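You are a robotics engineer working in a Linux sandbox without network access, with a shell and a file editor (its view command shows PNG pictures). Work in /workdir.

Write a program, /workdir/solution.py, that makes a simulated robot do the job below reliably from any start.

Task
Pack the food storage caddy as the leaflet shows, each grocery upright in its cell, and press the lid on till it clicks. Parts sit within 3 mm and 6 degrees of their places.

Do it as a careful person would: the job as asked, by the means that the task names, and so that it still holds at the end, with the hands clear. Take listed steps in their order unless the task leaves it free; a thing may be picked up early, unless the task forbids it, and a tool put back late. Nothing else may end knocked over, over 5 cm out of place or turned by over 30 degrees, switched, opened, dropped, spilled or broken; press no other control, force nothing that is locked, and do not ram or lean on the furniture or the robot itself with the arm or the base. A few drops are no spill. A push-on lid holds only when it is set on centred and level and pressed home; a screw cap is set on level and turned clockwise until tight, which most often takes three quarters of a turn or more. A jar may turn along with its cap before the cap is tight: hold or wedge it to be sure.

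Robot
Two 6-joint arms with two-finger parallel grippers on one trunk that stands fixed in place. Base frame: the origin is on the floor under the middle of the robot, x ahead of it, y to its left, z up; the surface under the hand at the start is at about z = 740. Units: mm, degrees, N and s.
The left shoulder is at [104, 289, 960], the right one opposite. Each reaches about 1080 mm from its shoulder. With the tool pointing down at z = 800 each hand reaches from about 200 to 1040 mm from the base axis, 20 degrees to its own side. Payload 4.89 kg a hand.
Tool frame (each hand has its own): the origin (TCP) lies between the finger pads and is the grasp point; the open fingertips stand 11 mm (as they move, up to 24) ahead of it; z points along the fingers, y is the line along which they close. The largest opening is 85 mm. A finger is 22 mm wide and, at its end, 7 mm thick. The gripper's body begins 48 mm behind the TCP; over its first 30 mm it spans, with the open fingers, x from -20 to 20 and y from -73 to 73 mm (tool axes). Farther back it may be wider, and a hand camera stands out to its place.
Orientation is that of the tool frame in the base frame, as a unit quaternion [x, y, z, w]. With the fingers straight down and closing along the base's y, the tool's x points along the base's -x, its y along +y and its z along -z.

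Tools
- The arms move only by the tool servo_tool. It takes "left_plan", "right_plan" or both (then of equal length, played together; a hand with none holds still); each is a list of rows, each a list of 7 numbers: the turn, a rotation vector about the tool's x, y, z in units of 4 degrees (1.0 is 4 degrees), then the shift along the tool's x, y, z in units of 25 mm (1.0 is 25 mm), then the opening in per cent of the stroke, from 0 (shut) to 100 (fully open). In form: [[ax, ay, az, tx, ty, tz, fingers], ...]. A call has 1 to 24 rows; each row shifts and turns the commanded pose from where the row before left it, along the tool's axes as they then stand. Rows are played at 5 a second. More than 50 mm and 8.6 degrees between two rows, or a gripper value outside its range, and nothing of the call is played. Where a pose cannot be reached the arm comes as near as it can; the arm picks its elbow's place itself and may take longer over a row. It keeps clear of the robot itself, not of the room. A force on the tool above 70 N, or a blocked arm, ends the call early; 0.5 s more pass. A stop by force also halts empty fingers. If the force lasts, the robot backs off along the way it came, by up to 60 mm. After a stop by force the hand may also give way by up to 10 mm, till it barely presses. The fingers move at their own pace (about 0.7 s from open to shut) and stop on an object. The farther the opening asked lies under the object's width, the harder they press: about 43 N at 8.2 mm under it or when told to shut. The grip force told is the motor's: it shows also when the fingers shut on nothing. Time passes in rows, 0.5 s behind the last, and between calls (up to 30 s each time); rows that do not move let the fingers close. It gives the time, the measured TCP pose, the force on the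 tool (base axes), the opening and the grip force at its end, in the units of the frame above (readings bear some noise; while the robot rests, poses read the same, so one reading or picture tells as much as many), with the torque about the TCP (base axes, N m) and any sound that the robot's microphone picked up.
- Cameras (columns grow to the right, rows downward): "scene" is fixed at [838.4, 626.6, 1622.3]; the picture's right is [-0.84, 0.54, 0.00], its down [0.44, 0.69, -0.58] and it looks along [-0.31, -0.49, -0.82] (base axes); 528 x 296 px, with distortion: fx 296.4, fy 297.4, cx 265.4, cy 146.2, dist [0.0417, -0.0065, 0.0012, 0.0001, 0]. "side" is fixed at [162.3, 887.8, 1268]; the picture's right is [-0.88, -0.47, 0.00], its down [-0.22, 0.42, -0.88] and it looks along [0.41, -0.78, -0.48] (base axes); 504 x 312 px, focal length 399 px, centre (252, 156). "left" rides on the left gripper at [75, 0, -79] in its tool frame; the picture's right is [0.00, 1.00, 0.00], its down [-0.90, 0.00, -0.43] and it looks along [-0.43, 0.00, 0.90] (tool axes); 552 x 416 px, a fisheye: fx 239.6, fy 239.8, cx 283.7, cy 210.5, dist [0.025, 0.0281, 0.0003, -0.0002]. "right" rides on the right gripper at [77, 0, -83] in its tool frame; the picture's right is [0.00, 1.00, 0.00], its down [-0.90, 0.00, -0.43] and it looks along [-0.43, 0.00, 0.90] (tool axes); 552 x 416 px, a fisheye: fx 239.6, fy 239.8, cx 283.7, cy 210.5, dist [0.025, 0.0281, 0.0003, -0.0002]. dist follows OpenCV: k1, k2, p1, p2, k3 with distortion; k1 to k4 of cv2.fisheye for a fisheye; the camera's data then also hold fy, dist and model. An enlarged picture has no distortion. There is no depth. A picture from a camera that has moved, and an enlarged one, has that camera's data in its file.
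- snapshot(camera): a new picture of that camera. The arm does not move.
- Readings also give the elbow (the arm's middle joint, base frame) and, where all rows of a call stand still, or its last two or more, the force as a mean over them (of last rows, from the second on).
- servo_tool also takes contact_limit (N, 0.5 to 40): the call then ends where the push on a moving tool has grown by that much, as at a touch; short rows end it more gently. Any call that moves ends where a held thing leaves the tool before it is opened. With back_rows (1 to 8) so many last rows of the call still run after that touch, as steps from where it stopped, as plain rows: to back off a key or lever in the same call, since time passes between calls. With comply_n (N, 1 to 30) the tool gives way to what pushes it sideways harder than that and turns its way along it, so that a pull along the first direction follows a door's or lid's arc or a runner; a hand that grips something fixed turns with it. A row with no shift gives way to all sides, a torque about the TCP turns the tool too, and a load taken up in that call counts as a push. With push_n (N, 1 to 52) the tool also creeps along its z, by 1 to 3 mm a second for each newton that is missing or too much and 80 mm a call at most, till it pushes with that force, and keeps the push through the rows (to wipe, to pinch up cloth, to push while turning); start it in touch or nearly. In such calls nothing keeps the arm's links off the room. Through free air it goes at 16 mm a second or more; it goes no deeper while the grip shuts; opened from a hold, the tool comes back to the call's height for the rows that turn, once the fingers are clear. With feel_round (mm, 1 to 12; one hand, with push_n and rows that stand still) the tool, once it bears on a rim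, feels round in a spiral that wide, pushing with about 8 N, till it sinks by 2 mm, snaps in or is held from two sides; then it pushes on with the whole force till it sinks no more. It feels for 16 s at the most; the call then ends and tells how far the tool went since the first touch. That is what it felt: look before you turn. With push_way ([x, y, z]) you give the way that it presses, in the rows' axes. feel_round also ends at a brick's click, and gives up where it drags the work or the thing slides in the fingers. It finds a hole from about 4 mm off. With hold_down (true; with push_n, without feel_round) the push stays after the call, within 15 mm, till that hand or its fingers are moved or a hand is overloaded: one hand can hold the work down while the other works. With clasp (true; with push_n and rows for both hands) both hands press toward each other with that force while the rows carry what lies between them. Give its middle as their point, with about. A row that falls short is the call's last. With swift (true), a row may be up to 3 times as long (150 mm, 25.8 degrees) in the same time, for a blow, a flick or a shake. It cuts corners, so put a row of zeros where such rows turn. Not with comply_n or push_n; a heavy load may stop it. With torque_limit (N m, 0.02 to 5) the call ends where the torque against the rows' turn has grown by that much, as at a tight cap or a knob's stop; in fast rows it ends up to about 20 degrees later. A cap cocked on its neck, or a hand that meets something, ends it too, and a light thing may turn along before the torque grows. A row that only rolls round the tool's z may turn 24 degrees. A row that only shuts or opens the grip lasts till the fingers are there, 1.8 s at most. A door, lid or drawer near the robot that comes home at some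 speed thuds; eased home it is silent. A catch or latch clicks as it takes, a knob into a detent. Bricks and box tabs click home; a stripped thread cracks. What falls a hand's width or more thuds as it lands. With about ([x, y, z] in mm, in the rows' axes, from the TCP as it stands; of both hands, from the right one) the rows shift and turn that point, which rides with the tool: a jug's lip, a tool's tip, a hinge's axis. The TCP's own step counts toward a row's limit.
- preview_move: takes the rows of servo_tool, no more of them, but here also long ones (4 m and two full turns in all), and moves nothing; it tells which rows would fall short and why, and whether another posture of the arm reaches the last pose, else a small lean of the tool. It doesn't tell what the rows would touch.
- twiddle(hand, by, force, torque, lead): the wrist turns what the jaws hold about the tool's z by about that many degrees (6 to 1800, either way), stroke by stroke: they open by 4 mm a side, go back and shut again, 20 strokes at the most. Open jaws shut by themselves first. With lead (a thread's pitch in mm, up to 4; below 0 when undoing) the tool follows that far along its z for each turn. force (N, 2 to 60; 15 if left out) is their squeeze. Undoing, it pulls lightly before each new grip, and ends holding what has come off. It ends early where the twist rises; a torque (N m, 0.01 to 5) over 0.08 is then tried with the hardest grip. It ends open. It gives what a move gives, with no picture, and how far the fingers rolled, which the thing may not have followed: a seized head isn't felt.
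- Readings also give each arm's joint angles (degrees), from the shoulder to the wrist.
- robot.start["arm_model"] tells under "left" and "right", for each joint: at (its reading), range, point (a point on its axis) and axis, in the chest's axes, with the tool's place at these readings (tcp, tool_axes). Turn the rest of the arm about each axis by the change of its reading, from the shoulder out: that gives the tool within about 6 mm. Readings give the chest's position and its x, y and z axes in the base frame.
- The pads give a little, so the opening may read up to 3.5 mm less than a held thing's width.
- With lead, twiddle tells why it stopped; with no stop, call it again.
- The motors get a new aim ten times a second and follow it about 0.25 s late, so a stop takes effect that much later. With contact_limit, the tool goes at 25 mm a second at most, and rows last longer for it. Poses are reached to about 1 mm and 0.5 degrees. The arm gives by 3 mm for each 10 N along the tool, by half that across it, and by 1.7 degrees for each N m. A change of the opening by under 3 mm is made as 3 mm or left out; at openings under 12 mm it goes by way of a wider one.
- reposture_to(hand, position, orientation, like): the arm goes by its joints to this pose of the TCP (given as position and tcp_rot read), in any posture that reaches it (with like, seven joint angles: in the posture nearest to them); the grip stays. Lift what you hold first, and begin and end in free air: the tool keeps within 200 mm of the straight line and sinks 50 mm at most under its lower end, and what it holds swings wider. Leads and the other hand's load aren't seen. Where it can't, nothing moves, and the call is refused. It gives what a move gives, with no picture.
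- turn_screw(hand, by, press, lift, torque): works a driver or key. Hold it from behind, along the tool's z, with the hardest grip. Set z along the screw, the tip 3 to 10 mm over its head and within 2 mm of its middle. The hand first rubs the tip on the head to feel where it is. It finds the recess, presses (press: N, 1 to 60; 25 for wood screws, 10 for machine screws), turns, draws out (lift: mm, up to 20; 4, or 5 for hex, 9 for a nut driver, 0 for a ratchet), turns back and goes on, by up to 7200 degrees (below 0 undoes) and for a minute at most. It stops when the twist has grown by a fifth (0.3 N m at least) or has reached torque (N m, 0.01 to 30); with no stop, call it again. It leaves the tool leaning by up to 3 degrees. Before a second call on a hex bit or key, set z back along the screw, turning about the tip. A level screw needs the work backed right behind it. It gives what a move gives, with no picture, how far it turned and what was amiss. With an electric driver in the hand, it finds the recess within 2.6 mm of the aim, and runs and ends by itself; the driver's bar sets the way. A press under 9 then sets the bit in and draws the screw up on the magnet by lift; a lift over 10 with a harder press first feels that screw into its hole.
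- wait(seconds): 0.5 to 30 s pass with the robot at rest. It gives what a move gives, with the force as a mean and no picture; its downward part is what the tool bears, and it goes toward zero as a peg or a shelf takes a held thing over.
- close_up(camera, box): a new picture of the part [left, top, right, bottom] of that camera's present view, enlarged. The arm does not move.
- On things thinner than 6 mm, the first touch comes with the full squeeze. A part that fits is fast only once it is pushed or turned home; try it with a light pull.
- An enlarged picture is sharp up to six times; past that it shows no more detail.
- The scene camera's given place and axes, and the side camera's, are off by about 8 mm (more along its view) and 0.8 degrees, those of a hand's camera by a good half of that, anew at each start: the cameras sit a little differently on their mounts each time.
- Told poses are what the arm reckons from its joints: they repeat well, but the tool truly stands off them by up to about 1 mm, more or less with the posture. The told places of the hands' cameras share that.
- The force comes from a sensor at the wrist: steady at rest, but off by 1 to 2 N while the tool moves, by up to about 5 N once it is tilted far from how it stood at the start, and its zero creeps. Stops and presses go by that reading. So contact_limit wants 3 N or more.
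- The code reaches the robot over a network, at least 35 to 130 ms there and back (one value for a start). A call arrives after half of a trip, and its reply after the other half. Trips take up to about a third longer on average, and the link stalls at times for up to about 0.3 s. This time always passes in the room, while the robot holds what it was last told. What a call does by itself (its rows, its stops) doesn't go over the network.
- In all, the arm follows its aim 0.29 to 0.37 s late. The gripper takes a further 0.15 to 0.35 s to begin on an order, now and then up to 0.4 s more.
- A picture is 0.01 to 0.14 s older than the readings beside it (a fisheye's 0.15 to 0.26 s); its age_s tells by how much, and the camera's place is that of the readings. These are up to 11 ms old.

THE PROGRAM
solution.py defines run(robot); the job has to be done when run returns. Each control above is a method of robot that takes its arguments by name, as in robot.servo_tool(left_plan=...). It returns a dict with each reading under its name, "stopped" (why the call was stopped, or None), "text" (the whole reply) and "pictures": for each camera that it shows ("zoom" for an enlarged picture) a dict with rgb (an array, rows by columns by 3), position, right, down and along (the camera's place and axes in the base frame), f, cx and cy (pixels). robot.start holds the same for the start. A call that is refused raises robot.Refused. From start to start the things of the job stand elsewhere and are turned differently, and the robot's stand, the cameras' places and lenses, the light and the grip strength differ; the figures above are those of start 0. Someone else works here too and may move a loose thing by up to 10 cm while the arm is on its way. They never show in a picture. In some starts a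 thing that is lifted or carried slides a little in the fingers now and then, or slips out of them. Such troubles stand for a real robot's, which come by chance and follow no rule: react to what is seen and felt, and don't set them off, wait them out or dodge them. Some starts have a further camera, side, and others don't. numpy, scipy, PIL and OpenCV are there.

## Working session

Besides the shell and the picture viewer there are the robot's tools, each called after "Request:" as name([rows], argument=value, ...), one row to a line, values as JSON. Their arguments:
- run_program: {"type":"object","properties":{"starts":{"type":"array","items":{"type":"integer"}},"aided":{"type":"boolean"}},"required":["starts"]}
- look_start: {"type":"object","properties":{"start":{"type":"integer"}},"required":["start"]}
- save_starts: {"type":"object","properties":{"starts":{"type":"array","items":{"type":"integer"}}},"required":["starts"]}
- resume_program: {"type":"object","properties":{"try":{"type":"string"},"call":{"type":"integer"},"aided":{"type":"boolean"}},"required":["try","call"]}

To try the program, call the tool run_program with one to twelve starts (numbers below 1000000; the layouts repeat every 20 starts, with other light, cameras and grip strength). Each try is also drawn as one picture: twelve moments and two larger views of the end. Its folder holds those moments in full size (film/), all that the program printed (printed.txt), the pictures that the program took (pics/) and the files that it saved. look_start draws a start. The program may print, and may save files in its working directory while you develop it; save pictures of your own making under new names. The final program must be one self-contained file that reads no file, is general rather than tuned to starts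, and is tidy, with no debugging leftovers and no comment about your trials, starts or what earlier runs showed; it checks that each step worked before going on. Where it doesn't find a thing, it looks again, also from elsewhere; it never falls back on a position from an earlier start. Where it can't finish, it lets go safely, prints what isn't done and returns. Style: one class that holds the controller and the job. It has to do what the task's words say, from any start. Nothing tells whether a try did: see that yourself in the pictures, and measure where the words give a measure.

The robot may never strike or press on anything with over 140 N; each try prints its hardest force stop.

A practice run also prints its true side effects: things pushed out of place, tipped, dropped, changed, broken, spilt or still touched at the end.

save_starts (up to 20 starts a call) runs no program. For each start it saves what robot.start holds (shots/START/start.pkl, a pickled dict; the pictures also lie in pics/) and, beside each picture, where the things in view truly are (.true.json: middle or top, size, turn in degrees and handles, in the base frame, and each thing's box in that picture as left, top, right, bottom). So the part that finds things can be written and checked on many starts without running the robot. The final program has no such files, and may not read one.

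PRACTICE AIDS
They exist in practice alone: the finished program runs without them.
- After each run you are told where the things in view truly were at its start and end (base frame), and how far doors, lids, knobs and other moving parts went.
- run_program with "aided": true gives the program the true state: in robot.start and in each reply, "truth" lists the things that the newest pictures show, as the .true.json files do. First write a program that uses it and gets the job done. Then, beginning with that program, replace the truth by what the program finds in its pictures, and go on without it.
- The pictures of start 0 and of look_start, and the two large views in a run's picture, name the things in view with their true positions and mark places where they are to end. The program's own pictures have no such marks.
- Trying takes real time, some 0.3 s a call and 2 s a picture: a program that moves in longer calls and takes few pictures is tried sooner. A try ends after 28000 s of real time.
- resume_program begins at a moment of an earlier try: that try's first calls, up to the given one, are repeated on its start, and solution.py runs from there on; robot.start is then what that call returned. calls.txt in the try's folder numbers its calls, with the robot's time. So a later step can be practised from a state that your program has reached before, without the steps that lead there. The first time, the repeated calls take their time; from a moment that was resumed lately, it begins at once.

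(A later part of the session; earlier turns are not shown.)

Request:
run_program(starts=[0,1,2,3,4,6], aided=true)

```text
start 0: the program ran to its end; ended at 557 s after 411 calls; force stops 0; side effects: none; picture: runs/009_start0/film.png
truly, at the start (base frame, mm): storage caddy middle [510.0, 126.0, 770.0], turned -90.0 degrees; long partition middle [741.0, 366.0, 780.0], turned -100.0 degrees; short partition middle [707.0, 372.0, 780.0], turned -100.0 degrees; short partition middle [672.0, 378.0, 780.0], turned -100.0 degrees; tomato paste can middle [374.0, -102.0, 783.0], turned -31.0 degrees; tomato paste can middle [708.0, 162.0, 783.0], turned 86.0 degrees; saltine stack middle [538.0, -113.0, 783.0], turned 111.0 degrees; saltine stack middle [639.0, 64.0, 783.0], turned -75.0 degrees; salsa jar middle [671.0, -156.0, 780.0], turned -50.0 degrees; salsa jar middle [758.0, -187.0, 780.0], turned 96.0 degrees; caddy lid middle [444.0, 375.0, 777.0], turned 79.0 degrees; hot sauce bottle middle [637.0, 543.0, 799.0], turned -105.0 degrees; medium sauce bottle middle [555.0, 543.0, 799.0], turned -115.0 degrees; mild sauce bottle middle [719.0, 543.0, 799.0], turned -80.0 degrees; medium sauce bottle middle [637.0, 625.0, 799.0], turned -30.0 degrees; mild sauce bottle middle [555.0, 625.0, 799.0], turned -55.0 degrees
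truly, at the end (base frame, mm): storage caddy middle [512.0, 126.0, 770.0], turned -89.0 degrees; long partition middle [512.0, 126.0, 779.0], turned -89.0 degrees; short partition middle [511.0, 160.0, 779.0], turned -179.0 degrees; short partition middle [512.0, 93.0, 779.0], turned -179.0 degrees; tomato paste can middle [478.0, 192.0, 787.0], turned -74.0 degrees; tomato paste can middle [545.0, 194.0, 787.0], turned 131.0 degrees; saltine stack middle [546.0, 127.0, 787.0], turned 91.0 degrees; saltine stack middle [479.0, 125.0, 787.0], turned -89.0 degrees; salsa jar middle [479.0, 59.0, 784.0], turned -6.0 degrees; salsa jar middle [546.0, 59.0, 784.0], turned 53.0 degrees; caddy lid middle [512.0, 126.0, 828.0], turned -89.0 degrees; medium sauce bottle middle [555.0, 543.0, 799.0], turned -115.0 degrees; price ticket middle [482.0, 547.0, 770.0], turned -90.0 degrees; mild sauce bottle middle [555.0, 625.0, 799.0], turned -55.0 degrees; price ticket middle [482.0, 625.0, 770.0], turned -90.0 degrees; hot sauce bottle middle [555.0, 707.0, 799.0], turned -45.0 degrees
truly, parts that move: yellow mailer left back ear turns from 90 (shut) to 0 (open) degrees: 0 at the start, 0 to 0 on the way, 0 at the end; yellow mailer back wall turns from 90 (shut) to 0 (open) degrees: -0 at the start, -0 to -0 on the way, -0 at the end; yellow mailer left outer wall turns from 90 (shut) to 0 (open) degrees: 0 at the start, 0 to 0 on the way, 0 at the end; yellow mailer left lid wing turns from 90 (shut) to 0 (open) degrees: 0 at the start, 0 to 0 on the way, 0 at the end; yellow mailer left inner wall turns from 90 (shut) to 0 (open) degrees: 0 at the start, 0 to 0 on the way, 0 at the end

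start 1: the program ran to its end; ended at 593 s after 398 calls; force stops 0; side effects: none; picture: runs/009_start1/film.png
truly, at the start (base frame, mm): storage caddy middle [529.0, 31.0, 770.0], turned -27.0 degrees; long partition middle [775.0, 336.0, 780.0], turned -71.0 degrees; short partition middle [742.0, 325.0, 780.0], turned -71.0 degrees; short partition middle [709.0, 314.0, 780.0], turned -71.0 degrees; tomato paste can middle [782.0, -53.0, 783.0], turned -156.0 degrees; tomato paste can middle [805.0, -177.0, 783.0], turned 112.0 degrees; saltine stack middle [595.0, -171.0, 783.0], turned -94.0 degrees; saltine stack middle [711.0, 91.0, 783.0], turned -174.0 degrees; salsa jar middle [902.0, -237.0, 780.0], turned 114.0 degrees; salsa jar middle [549.0, -250.0, 780.0], turned -13.0 degrees; caddy lid middle [476.0, 326.0, 777.0], turned -27.0 degrees; medium sauce bottle middle [605.0, 493.0, 799.0], turned -115.0 degrees; price ticket middle [532.0, 497.0, 770.0], turned -90.0 degrees; hot sauce bottle middle [687.0, 493.0, 799.0], turned -105.0 degrees; partition block middle [741.0, 325.0, 748.0], turned -71.0 degrees; mild sauce bottle middle [605.0, 575.0, 799.0], turned -55.0 degrees
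truly, at the end (base frame, mm): storage caddy middle [530.0, 31.0, 770.0], turned -27.0 degrees; long partition middle [530.0, 32.0, 779.0], turned -27.0 degrees; short partition middle [560.0, 17.0, 779.0], turned 63.0 degrees; short partition middle [500.0, 47.0, 779.0], turned 63.0 degrees; tomato paste can middle [485.0, 91.0, 787.0], turned 133.0 degrees; tomato paste can middle [457.0, 32.0, 787.0], turned 129.0 degrees; saltine stack middle [545.0, 61.0, 787.0], turned -28.0 degrees; saltine stack middle [515.0, 1.0, 787.0], turned -117.0 degrees; salsa jar middle [605.0, 30.0, 784.0], turned 131.0 degrees; salsa jar middle [575.0, -30.0, 784.0], turned -85.0 degrees; caddy lid middle [530.0, 31.0, 828.0], turned -27.0 degrees; price ticket middle [532.0, 575.0, 770.0], turned -90.0 degrees; price ticket middle [532.0, 497.0, 770.0], turned -90.0 degrees; mild sauce bottle middle [605.0, 575.0, 799.0], turned -55.0 degrees; price ticket middle [532.0, 653.0, 770.0], turned -90.0 degrees; medium sauce bottle middle [605.0, 493.0, 799.0], turned -115.0 degrees
truly, parts that move: yellow mailer left outer wall turns from 90 (shut) to 0 (open) degrees: 0 at the start, 0 to 0 on the way, 0 at the end; yellow mailer left wall top turns from 90 (shut) to 0 (open) degrees: 0 at the start, 0 to 0 on the way, 0 at the end; yellow mailer left back ear turns from 90 (shut) to 0 (open) degrees: 0 at the start, 0 to 0 on the way, 0 at the end; yellow mailer left inner wall turns from 90 (shut) to 0 (open) degrees: 0 at the start, 0 to 0 on the way, 0 at the end; yellow mailer left front ear turns from 90 (shut) to 0 (open) degrees: -0 at the start, -0 to -0 on the way, -0 at the end

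start 2: the program ran to its end; ended at 592 s after 407 calls; force stops 0; side effects: none; picture: runs/009_start2/film.png
truly, at the start (base frame, mm): storage caddy middle [576.0, -38.0, 770.0], turned -172.0 degrees; long partition middle [765.0, 233.0, 780.0], turned -95.0 degrees; short partition middle [730.0, 236.0, 780.0], turned -95.0 degrees; short partition middle [695.0, 239.0, 780.0], turned -95.0 degrees; tomato paste can middle [755.0, -15.0, 783.0], turned -28.0 degrees; tomato paste can middle [743.0, -376.0, 783.0], turned -105.0 degrees; saltine stack middle [670.0, -274.0, 783.0], turned -19.0 degrees; saltine stack middle [546.0, -266.0, 783.0], turned 41.0 degrees; salsa jar middle [743.0, -221.0, 780.0], turned 91.0 degrees; salsa jar middle [444.0, -322.0, 780.0], turned 163.0 degrees; caddy lid middle [437.0, 180.0, 777.0], turned 88.0 degrees; hot sauce bottle middle [687.0, 443.0, 799.0], turned -105.0 degrees; partition block middle [728.0, 236.0, 748.0], turned -95.0 degrees; medium sauce bottle middle [605.0, 443.0, 799.0], turned -115.0 degrees; mild sauce bottle middle [769.0, 443.0, 799.0], turned -80.0 degrees; medium sauce bottle middle [687.0, 525.0, 799.0], turned -30.0 degrees
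truly, at the end (base frame, mm): storage caddy middle [575.0, -38.0, 770.0], turned -172.0 degrees; long partition middle [576.0, -38.0, 779.0], turned -172.0 degrees; short partition middle [609.0, -33.0, 779.0], turned 98.0 degrees; short partition middle [542.0, -43.0, 779.0], turned 98.0 degrees; tomato paste can middle [647.0, -62.0, 787.0], turned -64.0 degrees; tomato paste can middle [637.0, 6.0, 787.0], turned -51.0 degrees; saltine stack middle [580.0, -71.0, 787.0], turned -82.0 degrees; saltine stack middle [570.0, -5.0, 787.0], turned -82.0 degrees; salsa jar middle [507.0, -16.0, 784.0], turned 55.0 degrees; salsa jar middle [515.0, -81.0, 784.0], turned -144.0 degrees; caddy lid middle [575.0, -38.0, 828.0], turned 8.0 degrees; price ticket middle [532.0, 525.0, 770.0], turned -90.0 degrees; price ticket middle [532.0, 603.0, 770.0], turned -90.0 degrees; mild sauce bottle middle [605.0, 525.0, 799.0], turned -55.0 degrees; hot sauce bottle middle [605.0, 607.0, 799.0], turned -45.0 degrees; price ticket middle [532.0, 447.0, 770.0], turned -90.0 degrees
truly, parts that move: yellow mailer left wall top turns from 90 (shut) to 0 (open) degrees: 0 at the start, 0 to 0 on the way, 0 at the end; yellow mailer left inner wall turns from 90 (shut) to 0 (open) degrees: 0 at the start, 0 to 0 on the way, 0 at the end; yellow mailer left outer wall turns from 90 (shut) to 0 (open) degrees: 0 at the start, 0 to 0 on the way, 0 at the end; yellow mailer left back ear turns from 90 (shut) to 0 (open) degrees: 0 at the start, 0 to 0 on the way, 0 at the end; yellow mailer left front ear turns from 90 (shut) to 0 (open) degrees: -0 at the start, -0 to -0 on the way, -0 at the end; yellow mailer left lid wing turns from 90 (shut) to 0 (open) degrees: 0 at the start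, 0 to 0 on the way, 0 at the end

start 3: the program ran to its end; ended at 117 s after 77 calls; force stops 0; side effects: partition long is still touched; picture: runs/009_start3/film.png
truly, at the start (base frame, mm): storage caddy middle [671.0, 39.0, 770.0], turned -17.0 degrees; long partition middle [796.0, 286.0, 780.0], turned -101.0 degrees; short partition middle [761.0, 293.0, 780.0], turned -101.0 degrees; short partition middle [727.0, 300.0, 780.0], turned -101.0 degrees; tomato paste can middle [621.0, -115.0, 783.0], turned -7.0 degrees; tomato paste can middle [681.0, -315.0, 783.0], turned -29.0 degrees; saltine stack middle [788.0, -327.0, 783.0], turned 165.0 degrees; saltine stack middle [516.0, -177.0, 783.0], turned -167.0 degrees; salsa jar middle [724.0, -133.0, 780.0], turned -73.0 degrees; salsa jar middle [497.0, 18.0, 780.0], turned 49.0 degrees; caddy lid middle [523.0, 304.0, 777.0], turned -31.0 degrees; partition block middle [759.0, 293.0, 748.0], turned -101.0 degrees; medium sauce bottle middle [605.0, 493.0, 799.0], turned -115.0 degrees; hot sauce bottle middle [687.0, 493.0, 799.0], turned -105.0 degrees; sardine tin middle [562.0, -385.0, 750.0], turned -2.0 degrees; mild sauce bottle middle [769.0, 493.0, 799.0], turned -80.0 degrees
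truly, at the end (base frame, mm): storage caddy middle [671.0, 39.0, 770.0], turned -17.0 degrees; long partition middle [671.0, 39.0, 779.0], turned 163.0 degrees; short partition middle [761.0, 293.0, 780.0], turned -101.0 degrees; short partition middle [727.0, 300.0, 780.0], turned -101.0 degrees; tomato paste can middle [621.0, -115.0, 783.0], turned -7.0 degrees; tomato paste can middle [681.0, -315.0, 783.0], turned -29.0 degrees; saltine stack middle [788.0, -327.0, 783.0], turned 165.0 degrees; saltine stack middle [516.0, -177.0, 783.0], turned -167.0 degrees; salsa jar middle [724.0, -133.0, 780.0], turned -73.0 degrees; salsa jar middle [497.0, 18.0, 780.0], turned 49.0 degrees; caddy lid middle [523.0, 304.0, 777.0], turned -31.0 degrees; leaflet middle [940.0, 76.0, 873.0], turned -89.0 degrees; partition block middle [759.0, 293.0, 748.0], turned -101.0 degrees; yellow mailer left outer wall middle [414.0, -555.0, 741.0], turned to 0.0 degrees (shut 90.0, open 0.0); yellow mailer left wall top middle [414.0, -520.0, 741.0], turned to 0.0 degrees (shut 90.0, open 0.0); yellow mailer left back ear middle [506.0, -563.0, 741.0], turned to 0.0 degrees (shut 90.0, open 0.0)
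truly, parts that move: yellow mailer left outer wall turns from 90 (shut) to 0 (open) degrees: 0 at the start, 0 to 0 on the way, 0 at the end; yellow mailer left wall top turns from 90 (shut) to 0 (open) degrees: 0 at the start, 0 to 0 on the way, 0 at the end; yellow mailer left back ear turns from 90 (shut) to 0 (open) degrees: 0 at the start, 0 to 0 on the way, 0 at the end; yellow mailer left inner wall turns from 90 (shut) to 0 (open) degrees: 0 at the start, 0 to 0 on the way, 0 at the end; yellow mailer left front ear turns from 90 (shut) to 0 (open) degrees: -0 at the start, -0 to -0 on the way, -0 at the end
))
    ~~~~~~~~~^^^^^^^^^^^^^^^^^^^^^^^^^^^^^^^
  File "solution.py", line 747, in pack
    self.put(seat @ plan.turn)
    ~~~~~~~~^^^^^^^^^^^^^^^^^^
  File "solution.py", line 724, in put
    raise RuntimeError(f"the {thing.name} does not go down")
RuntimeError: the long partition does not go down

start 4: the program ran to its end; ended at 577 s after 409 calls; force stops 0; side effects: none; picture: runs/009_start4/film.png
truly, at the start (base frame, mm): storage caddy middle [634.0, 131.0, 770.0], turned 4.0 degrees; long partition middle [753.0, 330.0, 780.0], turned -96.0 degrees; short partition middle [718.0, 333.0, 780.0], turned -96.0 degrees; short partition middle [684.0, 337.0, 780.0], turned -96.0 degrees; tomato paste can middle [535.0, -156.0, 783.0], turned 5.0 degrees; tomato paste can middle [317.0, -27.0, 783.0], turned -125.0 degrees; saltine stack middle [532.0, -64.0, 783.0], turned 127.0 degrees; saltine stack middle [443.0, -83.0, 783.0], turned -34.0 degrees; salsa jar middle [668.0, -235.0, 780.0], turned 43.0 degrees; salsa jar middle [625.0, -68.0, 780.0], turned 171.0 degrees; caddy lid middle [459.0, 351.0, 777.0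], turned -52.0 degrees; sardine tin middle [512.0, -335.0, 750.0], turned -2.0 degrees; hot sauce bottle middle [637.0, 543.0, 799.0], turned -105.0 degrees; mild sauce bottle middle [719.0, 543.0, 799.0], turned -80.0 degrees; partition block middle [717.0, 334.0, 748.0], turned -96.0 degrees; medium sauce bottle middle [555.0, 543.0, 799.0], turned -115.0 degrees
truly, at the end (base frame, mm): storage caddy middle [633.0, 131.0, 770.0], turned 4.0 degrees; long partition middle [633.0, 131.0, 779.0], turned -176.0 degrees; short partition middle [600.0, 129.0, 779.0], turned 94.0 degrees; short partition middle [666.0, 133.0, 779.0], turned 94.0 degrees; tomato paste can middle [565.0, 159.0, 787.0], turned -36.0 degrees; tomato paste can middle [570.0, 94.0, 787.0], turned -76.0 degrees; saltine stack middle [631.0, 165.0, 787.0], turned 4.0 degrees; saltine stack middle [636.0, 97.0, 787.0], turned -86.0 degrees; salsa jar middle [699.0, 170.0, 784.0], turned 91.0 degrees; salsa jar middle [704.0, 102.0, 784.0], turned 130.0 degrees; caddy lid middle [633.0, 131.0, 828.0], turned 4.0 degrees; medium sauce bottle middle [555.0, 543.0, 799.0], turned -115.0 degrees; price ticket middle [482.0, 547.0, 770.0], turned -90.0 degrees; mild sauce bottle middle [555.0, 625.0, 799.0], turned -55.0 degrees; price ticket middle [482.0, 625.0, 770.0], turned -90.0 degrees; hot sauce bottle middle [555.0, 707.0, 799.0], turned -45.0 degrees
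truly, parts that move: yellow mailer left back ear turns from 90 (shut) to 0 (open) degrees: 0 at the start, 0 to 0 on the way, 0 at the end; yellow mailer back wall turns from 90 (shut) to 0 (open) degrees: -0 at the start, -0 to -0 on the way, -0 at the end; yellow mailer left outer wall turns from 90 (shut) to 0 (open) degrees: 0 at the start, 0 to 0 on the way, 0 at the end; yellow mailer left lid wing turns from 90 (shut) to 0 (open) degrees: 0 at the start, 0 to 0 on the way, 0 at the end; yellow mailer left inner wall turns from 90 (shut) to 0 (open) degrees: 0 at the start, 0 to 0 on the way, 0 at the end; yellow mailer left wall top turns from 90 (shut) to 0 (open) degrees: 0 at the start, 0 to 0 on the way, 0 at the end

start 6: the program ran to its end; ended at 525 s after 402 calls; force stops 0; side effects: none; picture: runs/009_start6/film.png
truly, at the start (base frame, mm): storage caddy middle [800.0, -71.0, 770.0], turned -99.0 degrees; long partition middle [904.0, 226.0, 780.0], turned -89.0 degrees; short partition middle [869.0, 226.0, 780.0], turned -89.0 degrees; short partition middle [834.0, 225.0, 780.0], turned -89.0 degrees; tomato paste can middle [684.0, 111.0, 783.0], turned -156.0 degrees; tomato paste can middle [922.0, -266.0, 783.0], turned -63.0 degrees; saltine stack middle [597.0, -339.0, 783.0], turned -75.0 degrees; saltine stack middle [626.0, 9.0, 783.0], turned 6.0 degrees; salsa jar middle [692.0, -253.0, 780.0], turned 144.0 degrees; salsa jar middle [573.0, -180.0, 780.0], turned 75.0 degrees; caddy lid middle [601.0, 270.0, 777.0], turned -168.0 degrees; medium sauce bottle middle [705.0, 443.0, 799.0], turned -115.0 degrees; sardine tin middle [662.0, -435.0, 750.0], turned -2.0 degrees; price ticket middle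 [632.0, 447.0, 770.0], turned -90.0 degrees; hot sauce bottle middle [787.0, 443.0, 799.0], turned -105.0 degrees; mild sauce bottle middle [705.0, 525.0, 799.0], turned -55.0 degrees
truly, at the end (base frame, mm): storage caddy middle [803.0, -71.0, 770.0], turned -99.0 degrees; long partition middle [803.0, -71.0, 779.0], turned -99.0 degrees; short partition middle [808.0, -38.0, 779.0], turned -9.0 degrees; short partition middle [798.0, -104.0, 779.0], turned 171.0 degrees; tomato paste can middle [782.0, 0.0, 787.0], turned 150.0 degrees; tomato paste can middle [849.0, -9.0, 787.0], turned -28.0 degrees; saltine stack middle [837.0, -76.0, 787.0], turned -99.0 degrees; saltine stack middle [772.0, -65.0, 787.0], turned -9.0 degrees; salsa jar middle [760.0, -131.0, 784.0], turned 180.0 degrees; salsa jar middle [827.0, -145.0, 784.0], turned 22.0 degrees; caddy lid middle [803.0, -71.0, 828.0], turned -99.0 degrees; yellow mailer left front ear middle [422.0, -613.0, 741.0], turned to -0.0 degrees (shut 90.0, open 0.0); yellow mailer left wall top middle [514.0, -570.0, 741.0], turned to 0.0 degrees (shut 90.0, open 0.0); yellow mailer left inner wall middle [514.0, -536.0, 741.0], turned to 0.0 degrees (shut 90.0, open 0.0); yellow mailer left outer wall middle [514.0, -605.0, 741.0], turned to 0.0 degrees (shut 90.0, open 0.0); price ticket middle [632.0, 525.0, 770.0], turned -90.0 degrees
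truly, parts that move: yellow mailer left front ear turns from 90 (shut) to 0 (open) degrees: -0 at the start, -0 to -0 on the way, -0 at the end; yellow mailer left wall top turns from 90 (shut) to 0 (open) degrees: 0 at the start, 0 to 0 on the way, 0 at the end; yellow mailer left inner wall turns from 90 (shut) to 0 (open) degrees: 0 at the start, 0 to 0 on the way, 0 at the end; yellow mailer left outer wall turns from 90 (shut) to 0 (open) degrees: 0 at the start, 0 to 0 on the way, 0 at the end; yellow mailer left back ear turns from 90 (shut) to 0 (open) degrees: 0 at the start, 0 to 0 on the way, 0 at the end
```

```bash
cd /workdir; for n in 0 1 2 3 4 6; do echo == $n; grep -E 'MOVED|RESULT|short |pressed|KEY' runs/009_start$n/log.txt | grep -v 'FIT\|plan' | cut -c1-150; done
```

```text
== 0
[26]    MOVED price ticket [482. 625. 770.] yaw -90.0 tilt 0 nearest before 78
[26]    MOVED hot sauce bottle [555. 707. 799.] yaw -45.0 tilt 0 nearest before 183
[52]    MOVED hot sauce bottle [719. 625. 799.] yaw -15.0 tilt 0 nearest before 116
[69]    MOVED long partition [511. 129. 901.] yaw -90.0 tilt 0 nearest before 352
[72]    MOVED long partition [510. 126. 841.] yaw -90.0 tilt 0 nearest before 60
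[79]    MOVED long partition [510. 126. 782.] yaw -90.0 tilt 0 nearest before 59
[80] short 0.8016081370988104
[85] RESULT long partition [-0.54 -0.01  0.57] [ 0.08  0.07 -0.13]
[104]    MOVED short partition [509. 160. 895.] yaw -180.0 tilt 0 nearest before 295
[107]    MOVED short partition [510. 159. 838.] yaw -180.0 tilt 0 nearest before 57
[114]    MOVED short partition [510. 159. 781.] yaw -180.0 tilt 0 nearest before 57
[115] short 1.1789258475245106
[120] RESULT short partition [-0.52 -0.05  0.53] [ 0.01 -0.02 -0.03]
[139]    MOVED short partition [510.  93. 897.] yaw -179.0 tilt 1 nearest before 67
[142]    MOVED short partition [511.  93. 839.] yaw -179.0 tilt 1 nearest before 58
[149]    MOVED short partition [510.  93. 780.] yaw -180.0 tilt 1 nearest before 59
[150] short 1.0035578649727768
[155] RESULT short partition [-0.38  0.12  0.36] [ 0.   -0.02 -0.15]
[174]    MOVED saltine stack [476. 128. 896.] yaw -89.0 tilt 0 nearest before 208
[184]    MOVED saltine stack [477. 127. 789.] yaw -89.0 tilt 0 nearest before 107
[185] short 0.09367599291749684
[190] RESULT saltine stack [ 0.03 -0.09  0.19] [ 0.02 -0.09  0.32]
[209]    MOVED saltine stack [544. 127. 908.] yaw 91.0 tilt 0 nearest before 69
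[219]    MOVED saltine stack [544. 128. 789.] yaw 91.0 tilt 0 nearest before 67
[220] short 0.33515460121520846
[225] RESULT saltine stack [-0.01  0.7   0.4 ] [-0.01 -0.04  0.13]
[244]    MOVED tomato paste can [477. 194. 907.] yaw -75.0 tilt 1 nearest before 264
[254]    MOVED tomato paste can [477. 193. 787.] yaw -75.0 tilt 0 nearest before 120
[255] short 1.4051917046999733
[260] RESULT can [-0.51  0.25  1.86] [-0.03 -0.06  0.33]
[279]    MOVED tomato paste can [545. 195. 907.] yaw 132.0 tilt 0 nearest before 68
[289]    MOVED tomato paste can [543. 195. 788.] yaw 132.0 tilt 0 nearest before 66
[290] short 1.528314971132204
[295] RESULT can [0.23 1.05 0.68] [-0.04  0.02 -0.47]
[314]    MOVED salsa jar [478.  60. 899.] yaw -6.0 tilt 0 nearest before 313
[324]    MOVED salsa jar [477.  59. 787.] yaw -6.0 tilt 1 nearest before 112
[325] short 0.9006481921009026
[330] RESULT jar [-0.63 -0.01  0.37] [-0.02 -0.05  0.29]
[350]    MOVED salsa jar [543.  61. 899.] yaw 53.0 tilt 0 nearest before 65
[360]    MOVED salsa jar [545.  59. 784.] yaw 53.0 tilt 1 nearest before 68
[361] short 0.9879166371606516
[366] RESULT jar [-0.18 -0.32  0.39] [ 0.01  0.01 -0.05]
[386]    MOVED caddy lid [477. 250. 902.] yaw -5.0 tilt 1 nearest before 180
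[387]    MOVED caddy lid [512. 126. 902.] yaw -89.0 tilt 0 nearest before 129
[403] short 2.5819679760979852
[404]    KEY heard snap
[404] pressed 1.2819679760980307 clock: 545.8
[405]    MOVED caddy lid [512. 126. 828.] yaw -89.0 tilt 0 nearest before 74
[409] RESULT lid [0.56 2.07 1.04] [0.   0.01 0.04]
== 1
[22]    MOVED hot sauce bottle [769. 575. 799.] yaw -15.0 tilt 0 nearest before 116
[26]    MOVED price ticket [532. 575. 770.] yaw -90.0 tilt 0 nearest before 78
[26]    MOVED price ticket [532. 653. 770.] yaw -90.0 tilt 0 nearest before 156
[26]    MOVED mild sauce bottle [605. 575. 799.] yaw -55.0 tilt 0 nearest before 183
[69]    MOVED long partition [527.  30. 899.] yaw -27.0 tilt 0 nearest before 411
[72]    MOVED long partition [530.  31. 840.] yaw -27.0 tilt 0 nearest before 59
[77]    MOVED long partition [529.  31. 782.] yaw -27.0 tilt 0 nearest before 58
[78] short -0.7945203802210017
[83] RESULT long partition [ 0.36 -0.13 -1.36] [-0.02  0.01  0.  ]
[101]    MOVED medium sauce bottle [687. 575. 799.] yaw -30.0 tilt 0 nearest before 116
[102]    MOVED short partition [499.  45. 899.] yaw 63.0 tilt 0 nearest before 361
[105]    MOVED short partition [500.  46. 841.] yaw 63.0 tilt 0 nearest before 58
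[112]    MOVED short partition [500.  47. 782.] yaw 63.0 tilt 0 nearest before 59
[113] short -0.9894252459000654
[118] RESULT short partition [-0.25 -0.42 -1.32] [0.01 0.04 0.04]
[137]    MOVED short partition [558.  16. 900.] yaw 63.0 tilt 0 nearest before 66
[140]    MOVED short partition [559.  16. 842.] yaw 63.0 tilt 0 nearest before 58
[147]    MOVED short partition [560.  17. 783.] yaw 63.0 tilt 0 nearest before 59
[148] short -1.1758796875240023
[149]    MOVED short partition [559.  17. 779.] yaw 63.0 tilt 0 nearest before 4
[153] RESULT short partition [ 0.28  0.17 -1.23] [-0.03  0.06 -0.04]
[172]    MOVED saltine stack [515.   1. 908.] yaw -117.0 tilt 0 nearest before 227
[182]    MOVED saltine stack [515.   1. 789.] yaw -117.0 tilt 0 nearest before 119
[183] short 0.5219402285351862
[188] RESULT saltine stack [-0.1  -0.6   0.04] [ 0.02 -0.03  0.01]
[207]    MOVED saltine stack [546.  62. 907.] yaw -27.0 tilt 1 nearest before 68
[217]    MOVED saltine stack [544.  61. 788.] yaw -28.0 tilt 1 nearest before 67
[218] short 0.5218871943092154
[223] RESULT saltine stack [-0.57  0.03  0.27] [ 0.02  0.04 -0.37]
[240]    MOVED tomato paste can [455.  33. 907.] yaw 130.0 tilt 0 nearest before 360
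[250]    MOVED tomato paste can [456.  32. 788.] yaw 130.0 tilt 0 nearest before 119
[251] short 0.5266718354502018
[256] RESULT can [ 0.48 -0.48  1.46] [ 0.06 -0.    0.98]
[275]    MOVED tomato paste can [485.  90. 908.] yaw 133.0 tilt 0 nearest before 64
[285]    MOVED tomato paste can [485.  91. 790.] yaw 133.0 tilt 0 nearest before 66
[286] short 0.47855542294678344
[291] RESULT can [-0.38 -0.74  0.85] [ 0.02 -0.05  0.6 ]
[310]    MOVED salsa jar [573. -30. 905.] yaw -85.0 tilt 0 nearest before 254
[318]    MOVED salsa jar [574. -30. 787.] yaw -85.0 tilt 0 nearest before 118
[319] short 0.1692211667674428
[324] RESULT jar [0.19 0.45 0.7 ] [0.   0.02 0.08]
[341]    MOVED salsa jar [604.  30. 904.] yaw 132.0 tilt 0 nearest before 68
[351]    MOVED salsa jar [604.  31. 787.] yaw 132.0 tilt 1 nearest before 68
[352] short 0.850900123054771
[357] RESULT jar [-0.52 -0.05  0.61] [ 0.01  0.01 -0.11]
[377]    MOVED caddy lid [526.  31. 902.] yaw -28.0 tilt 0 nearest before 324
[390] short 2.523051801663314
[391]    KEY heard snap
[391] pressed 0.5230518016633141 clock: 579.9
[392]    MOVED caddy lid [530.  31. 828.] yaw -27.0 tilt 0 nearest before 74
[396] RESULT lid [5.61 1.05 2.63] [-0.01 -0.   -0.09]
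== 2
[22]    MOVED hot sauce bottle [769. 525. 799.] yaw -15.0 tilt 0 nearest before 116
[24]    MOVED price ticket [532. 525. 770.] yaw -90.0 tilt 0 nearest before 78
[24]    MOVED mild sauce bottle [605. 525. 799.] yaw -55.0 tilt 0 nearest before 183
[26]    MOVED price ticket [532. 603. 770.] yaw -90.0 tilt 0 nearest before 78
[26]    MOVED hot sauce bottle [605. 607. 799.] yaw -45.0 tilt 0 nearest before 183
[69]    MOVED long partition [575. -39. 900.] yaw -171.0 tilt 1 nearest before 353
[72]    MOVED long partition [576. -38. 841.] yaw -172.0 tilt 0 nearest before 59
[79]    MOVED long partition [576. -38. 781.] yaw -172.0 tilt 0 nearest before 60
[80] short 0.7986359504278653
[85] RESULT long partition [ 1.09 -0.13  0.34] [0.09 0.04 0.06]
[104]    MOVED short partition [669. 102. 903.] yaw -178.0 tilt 1 nearest before 186
[105]    MOVED short partition [609. -33. 899.] yaw 99.0 tilt 1 nearest before 148
[108]    MOVED short partition [609. -34. 842.] yaw 99.0 tilt 1 nearest before 57
[115]    MOVED short partition [609. -33. 783.] yaw 99.0 tilt 1 nearest before 59
[116] short -1.0294064788218975
[117]    MOVED short partition [607. -33. 779.] yaw 98.0 tilt 0 nearest before 4
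[121] RESULT short partition [-0.12 -0.05 -1.23] [ 0.05  0.02 -0.1 ]
[141]    MOVED short partition [616.  97. 904.] yaw -178.0 tilt 0 nearest before 53
[142]    MOVED short partition [541. -44. 900.] yaw 99.0 tilt 0 nearest before 69
[145]    MOVED short partition [541. -44. 842.] yaw 99.0 tilt 0 nearest before 58
[152]    MOVED short partition [541. -44. 784.] yaw 99.0 tilt 0 nearest before 58
[153] short -1.537269755985335
[154]    MOVED short partition [542. -44. 779.] yaw 98.0 tilt 0 nearest before 5
[158] RESULT short partition [ 0.4   0.44 -1.71] [ 0.08  0.03 -0.03]
[177]    MOVED saltine stack [570.  -4. 908.] yaw -82.0 tilt 0 nearest before 291
[187]    MOVED saltine stack [569.  -5. 790.] yaw -82.0 tilt 0 nearest before 118
[188] short -0.01448855201851984
[193] RESULT saltine stack [-0.17 -0.06  0.05] [ 0.01 -0.03 -0.28]
[213]    MOVED saltine stack [579. -71. 907.] yaw -82.0 tilt 1 nearest before 68
[223]    MOVED saltine stack [580. -72. 789.] yaw -82.0 tilt 0 nearest before 68
[224] short -0.3809275798365661
[229] RESULT saltine stack [0.11 0.67 0.22] [0.03 0.01 0.18]
[248]    MOVED tomato paste can [637.   5. 908.] yaw -51.0 tilt 0 nearest before 173
[258]    MOVED tomato paste can [638.   5. 788.] yaw -52.0 tilt 1 nearest before 119
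[259] short 0.636051641697577
[264] RESULT can [ 0.08 -0.56  1.64] [ 0.02  0.04 -0.56]
[283]    MOVED tomato paste can [646. -61. 907.] yaw -65.0 tilt 0 nearest before 67
[293]    MOVED tomato paste can [646. -63. 790.] yaw -65.0 tilt 0 nearest before 68
[294] short 0.4033543616349107
[299] RESULT can [ 0.57 -0.46 -0.58] [-0.    0.02 -0.07]
[317]    MOVED salsa jar [505. -15. 904.] yaw 55.0 tilt 0 nearest before 337
[327]    MOVED salsa jar [505. -16. 785.] yaw 55.0 tilt 2 nearest before 119
[328] short 1.0216023278737794
[333] RESULT jar [1.96 0.79 0.41] [-0.01 -0.03 -0.03]
[348]    MOVED salsa jar [514. -80. 905.] yaw -143.0 tilt 0 nearest before 66
[358]    MOVED salsa jar [514. -81. 788.] yaw -143.0 tilt 1 nearest before 66
[359] short -0.031506997804626735
[364] RESULT jar [-0.45 -0.86  1.07] [0.03 0.03 0.19]
[383]    MOVED caddy lid [574. -37. 901.] yaw 8.0 tilt 0 nearest before 285
[399] short 1.737353777487101
[400]    MOVED salsa jar [515. -81. 784.] yaw -144.0 tilt 0 nearest before 4
[400]    KEY heard snap
[400] pressed -5.662646222512876 clock: 579.1
[401]    MOVED caddy lid [575. -38. 828.] yaw 8.0 tilt 0 nearest before 73
[405] RESULT lid [ 9.88 -0.56 -3.17] [-0.   -0.   -0.35]
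== 3
[22]    MOVED hot sauce bottle [769. 575. 799.] yaw -15.0 tilt 0 nearest before 116
[26]    MOVED price ticket [532. 575. 770.] yaw -90.0 tilt 0 nearest before 78
[26]    MOVED price ticket [532. 653. 770.] yaw -90.0 tilt 0 nearest before 156
[26]    MOVED mild sauce bottle [605. 575. 799.] yaw -55.0 tilt 0 nearest before 183
[69]    MOVED long partition [671.  40. 893.] yaw 162.0 tilt 0 nearest before 298
[72]    MOVED long partition [671.  40. 840.] yaw 163.0 tilt 0 nearest before 53
[77]    MOVED long partition [671.  39. 779.] yaw 163.0 tilt 0 nearest before 61
[77] short 6.302505098512825
== 4
[26]    MOVED price ticket [482. 625. 770.] yaw -90.0 tilt 0 nearest before 78
[26]    MOVED hot sauce bottle [555. 707. 799.] yaw -45.0 tilt 0 nearest before 183
[26]    MOVED mild sauce bottle [555. 625. 799.] yaw -55.0 tilt 0 nearest before 183
[52]    MOVED hot sauce bottle [719. 625. 799.] yaw -15.0 tilt 0 nearest before 116
[68]    MOVED long partition [637. 132. 898.] yaw -177.0 tilt 0 nearest before 258
[71]    MOVED long partition [634. 131. 839.] yaw -176.0 tilt 0 nearest before 59
[78]    MOVED long partition [635. 131. 780.] yaw -176.0 tilt 0 nearest before 59
[79] short 0.6572796103404244
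[84] RESULT long partition [ 0.97 -0.17 -0.3 ] [-0.1   0.07  0.11]
[103]    MOVED short partition [659. 232. 903.] yaw 179.0 tilt 0 nearest before 164
[104]    MOVED short partition [601. 129. 901.] yaw 94.0 tilt 0 nearest before 118
[107]    MOVED short partition [601. 129. 843.] yaw 94.0 tilt 0 nearest before 58
[114]    MOVED short partition [601. 129. 782.] yaw 94.0 tilt 0 nearest before 61
[115] short -0.01541400409439575
[120] RESULT short partition [-0.47  0.51 -1.18] [ 0.14  0.   -0.1 ]
[140]    MOVED short partition [674. 235. 902.] yaw 180.0 tilt 1 nearest before 15
[141]    MOVED short partition [667. 134. 900.] yaw 94.0 tilt 1 nearest before 66
[144]    MOVED short partition [667. 133. 842.] yaw 94.0 tilt 0 nearest before 58
[151]    MOVED short partition [667. 133. 783.] yaw 94.0 tilt 0 nearest before 59
[152] short -0.2751535277977837
[153]    MOVED short partition [666. 134. 779.] yaw 94.0 tilt 0 nearest before 4
[157] RESULT short partition [-0.31 -0.37 -1.41] [-0.16  0.01 -0.13]
[176]    MOVED saltine stack [635.  97. 906.] yaw -86.0 tilt 0 nearest before 227
[186]    MOVED saltine stack [636.  97. 788.] yaw -86.0 tilt 0 nearest before 118
[187] short 0.5908757923947405
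[192] RESULT saltine stack [-0.19  0.55  0.2 ] [ 0.01  0.02 -0.28]
[209]    MOVED saltine stack [630. 164. 908.] yaw 4.0 tilt 0 nearest before 67
[219]    MOVED saltine stack [630. 165. 790.] yaw 4.0 tilt 0 nearest before 68
[220] short 0.4149000726131362
[225] RESULT saltine stack [-0.95  0.01  0.14] [ 0.01 -0.03  0.15]
[244]    MOVED tomato paste can [568.  93. 907.] yaw -76.0 tilt 1 nearest before 280
[254]    MOVED tomato paste can [570.  94. 787.] yaw -76.0 tilt 0 nearest before 120
[255] short 1.5618361989786536
[260] RESULT can [ 0.73 -0.    1.36] [ 0.03 -0.01  0.82]
[279]    MOVED tomato paste can [564. 159. 907.] yaw -36.0 tilt 0 nearest before 66
[289]    MOVED tomato paste can [564. 159. 787.] yaw -36.0 tilt 0 nearest before 65
[290] short 1.7393313350401058
[295] RESULT can [-0.52 -0.24  1.9 ] [-0.03 -0.06 -0.3 ]
[314]    MOVED salsa jar [703. 101. 904.] yaw 130.0 tilt 0 nearest before 224
[324]    MOVED salsa jar [703. 102. 785.] yaw 130.0 tilt 1 nearest before 119
[325] short 0.8965146481890542
[330] RESULT jar [0.48 0.42 0.1 ] [ 0.01  0.01 -0.34]
[350]    MOVED salsa jar [697. 170. 903.] yaw 92.0 tilt 0 nearest before 69
[360]    MOVED salsa jar [698. 170. 786.] yaw 92.0 tilt 2 nearest before 68
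[361] short 1.715433095551134
[366] RESULT jar [ 0.57 -0.15  0.35] [0.02 0.02 0.23]
[386]    MOVED caddy lid [633. 131. 901.] yaw 4.0 tilt 0 nearest before 307
[396]    MOVED caddy lid [633. 132. 838.] yaw 4.0 tilt 0 nearest before 63
[401] short 3.644459159506937
[402]    KEY heard snap
[402] pressed -4.655540840493018 clock: 565.2
[403]    MOVED caddy lid [633. 131. 828.] yaw 4.0 tilt 0 nearest before 10
[407] RESULT lid [ 9.34 -0.1  -3.71] [-0.   -0.    0.04]
== 6
[22]    MOVED hot sauce bottle [869. 525. 799.] yaw -15.0 tilt 0 nearest before 116
[22]    MOVED medium sauce bottle [787. 525. 799.] yaw -30.0 tilt 0 nearest before 116
[26]    MOVED price ticket [632. 525. 770.] yaw -90.0 tilt 0 nearest before 78
[27]    MOVED price ticket [632. 603. 770.] yaw -90.0 tilt 0 nearest before 78
[41]    MOVED mild sauce bottle [705. 525. 799.] yaw -55.0 tilt 0 nearest before 183
[69]    MOVED long partition [800. -74. 894.] yaw -98.0 tilt 0 nearest before 337
[72]    MOVED long partition [802. -72. 840.] yaw -99.0 tilt 1 nearest before 54
[77]    MOVED long partition [801. -71. 782.] yaw -99.0 tilt 0 nearest before 58
[78] short -1.1318695305016035
[83] RESULT long partition [-0.67 -0.55 -0.8 ] [-0.23  0.08  0.01]
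[103]    MOVED short partition [807. -36. 900.] yaw -9.0 tilt 0 nearest before 289
[106]    MOVED short partition [807. -38. 842.] yaw -9.0 tilt 0 nearest before 58
[113]    MOVED short partition [807. -38. 784.] yaw -9.0 tilt 0 nearest before 58
[114] short -0.5717995704590066
[115]    MOVED short partition [807. -39. 779.] yaw -9.0 tilt 0 nearest before 5
[119] RESULT short partition [-0.06 -0.31 -1.45] [-0.1   0.05 -0.12]
[138]    MOVED short partition [ 797. -104.  885.] yaw 171.0 tilt 1 nearest before 70
[141]    MOVED short partition [ 797. -104.  835.] yaw 171.0 tilt 1 nearest before 50
[148]    MOVED short partition [ 796. -105.  780.] yaw 171.0 tilt 1 nearest before 55
[149] short 2.1614039134809673
[154] RESULT short partition [-0.01 -0.06  1.  ] [-0.22  0.12 -0.1 ]
[172]    MOVED saltine stack [769. -65. 908.] yaw -9.0 tilt 1 nearest before 204
[182]    MOVED saltine stack [771. -65. 787.] yaw -9.0 tilt 1 nearest before 121
[182] short 5.002652521421396
[187] RESULT saltine stack [1.   1.33 1.13] [-0.01  0.05  0.16]
[206]    MOVED saltine stack [835. -76. 909.] yaw -99.0 tilt 0 nearest before 67
[216]    MOVED saltine stack [836. -77. 791.] yaw -99.0 tilt 0 nearest before 66
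[217] short 0.46341156483060786
[218]    MOVED saltine stack [836. -76. 787.] yaw -99.0 tilt 0 nearest before 4
[222] RESULT saltine stack [0.87 0.78 0.22] [ 0.03  0.01 -0.12]
[241]    MOVED tomato paste can [779.   1. 908.] yaw 150.0 tilt 0 nearest before 192
[251]    MOVED tomato paste can [780.  -1. 787.] yaw 150.0 tilt 0 nearest before 121
[252] short 1.30001936423605
[257] RESULT can [0.15 0.8  1.27] [ 0.   -0.01  0.35]
[276]    MOVED tomato paste can [846. -11. 909.] yaw -28.0 tilt 1 nearest before 68
[286]    MOVED tomato paste can [847. -10. 790.] yaw -28.0 tilt 0 nearest before 68
[287] short 1.3360996198136945
[292] RESULT can [ 0.92 -0.65  1.11] [-0.03  0.02 -0.13]
[311]    MOVED salsa jar [ 758. -131.  905.] yaw 179.0 tilt 0 nearest before 187
[321]    MOVED salsa jar [ 758. -132.  785.] yaw 180.0 tilt 1 nearest before 120
[322] short 0.9677998586582817
[327] RESULT jar [ 0.54 -0.34 -0.12] [0.01 0.02 0.22]
[346]    MOVED salsa jar [ 824. -142.  904.] yaw 21.0 tilt 1 nearest before 67
[356]    MOVED salsa jar [ 824. -145.  785.] yaw 22.0 tilt 2 nearest before 67
[357] short 1.7928997298770355
[362] RESULT jar [ 2.01 -0.41  0.53] [0.01 0.01 0.11]
[381]    MOVED caddy lid [802. -73. 893.] yaw -99.0 tilt 0 nearest before 414
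[391]    MOVED caddy lid [801. -71. 842.] yaw -99.0 tilt 0 nearest before 51
[394] short 3.0752477524154074
[395]    KEY heard snap
[395] pressed -13.22475224758466 clock: 513.9
[396]    MOVED caddy lid [803. -71. 828.] yaw -99.0 tilt 0 nearest before 14
[400] RESULT lid [  3.67  -0.5  -12.08] [-0.47 -0.13 -0.15]
```

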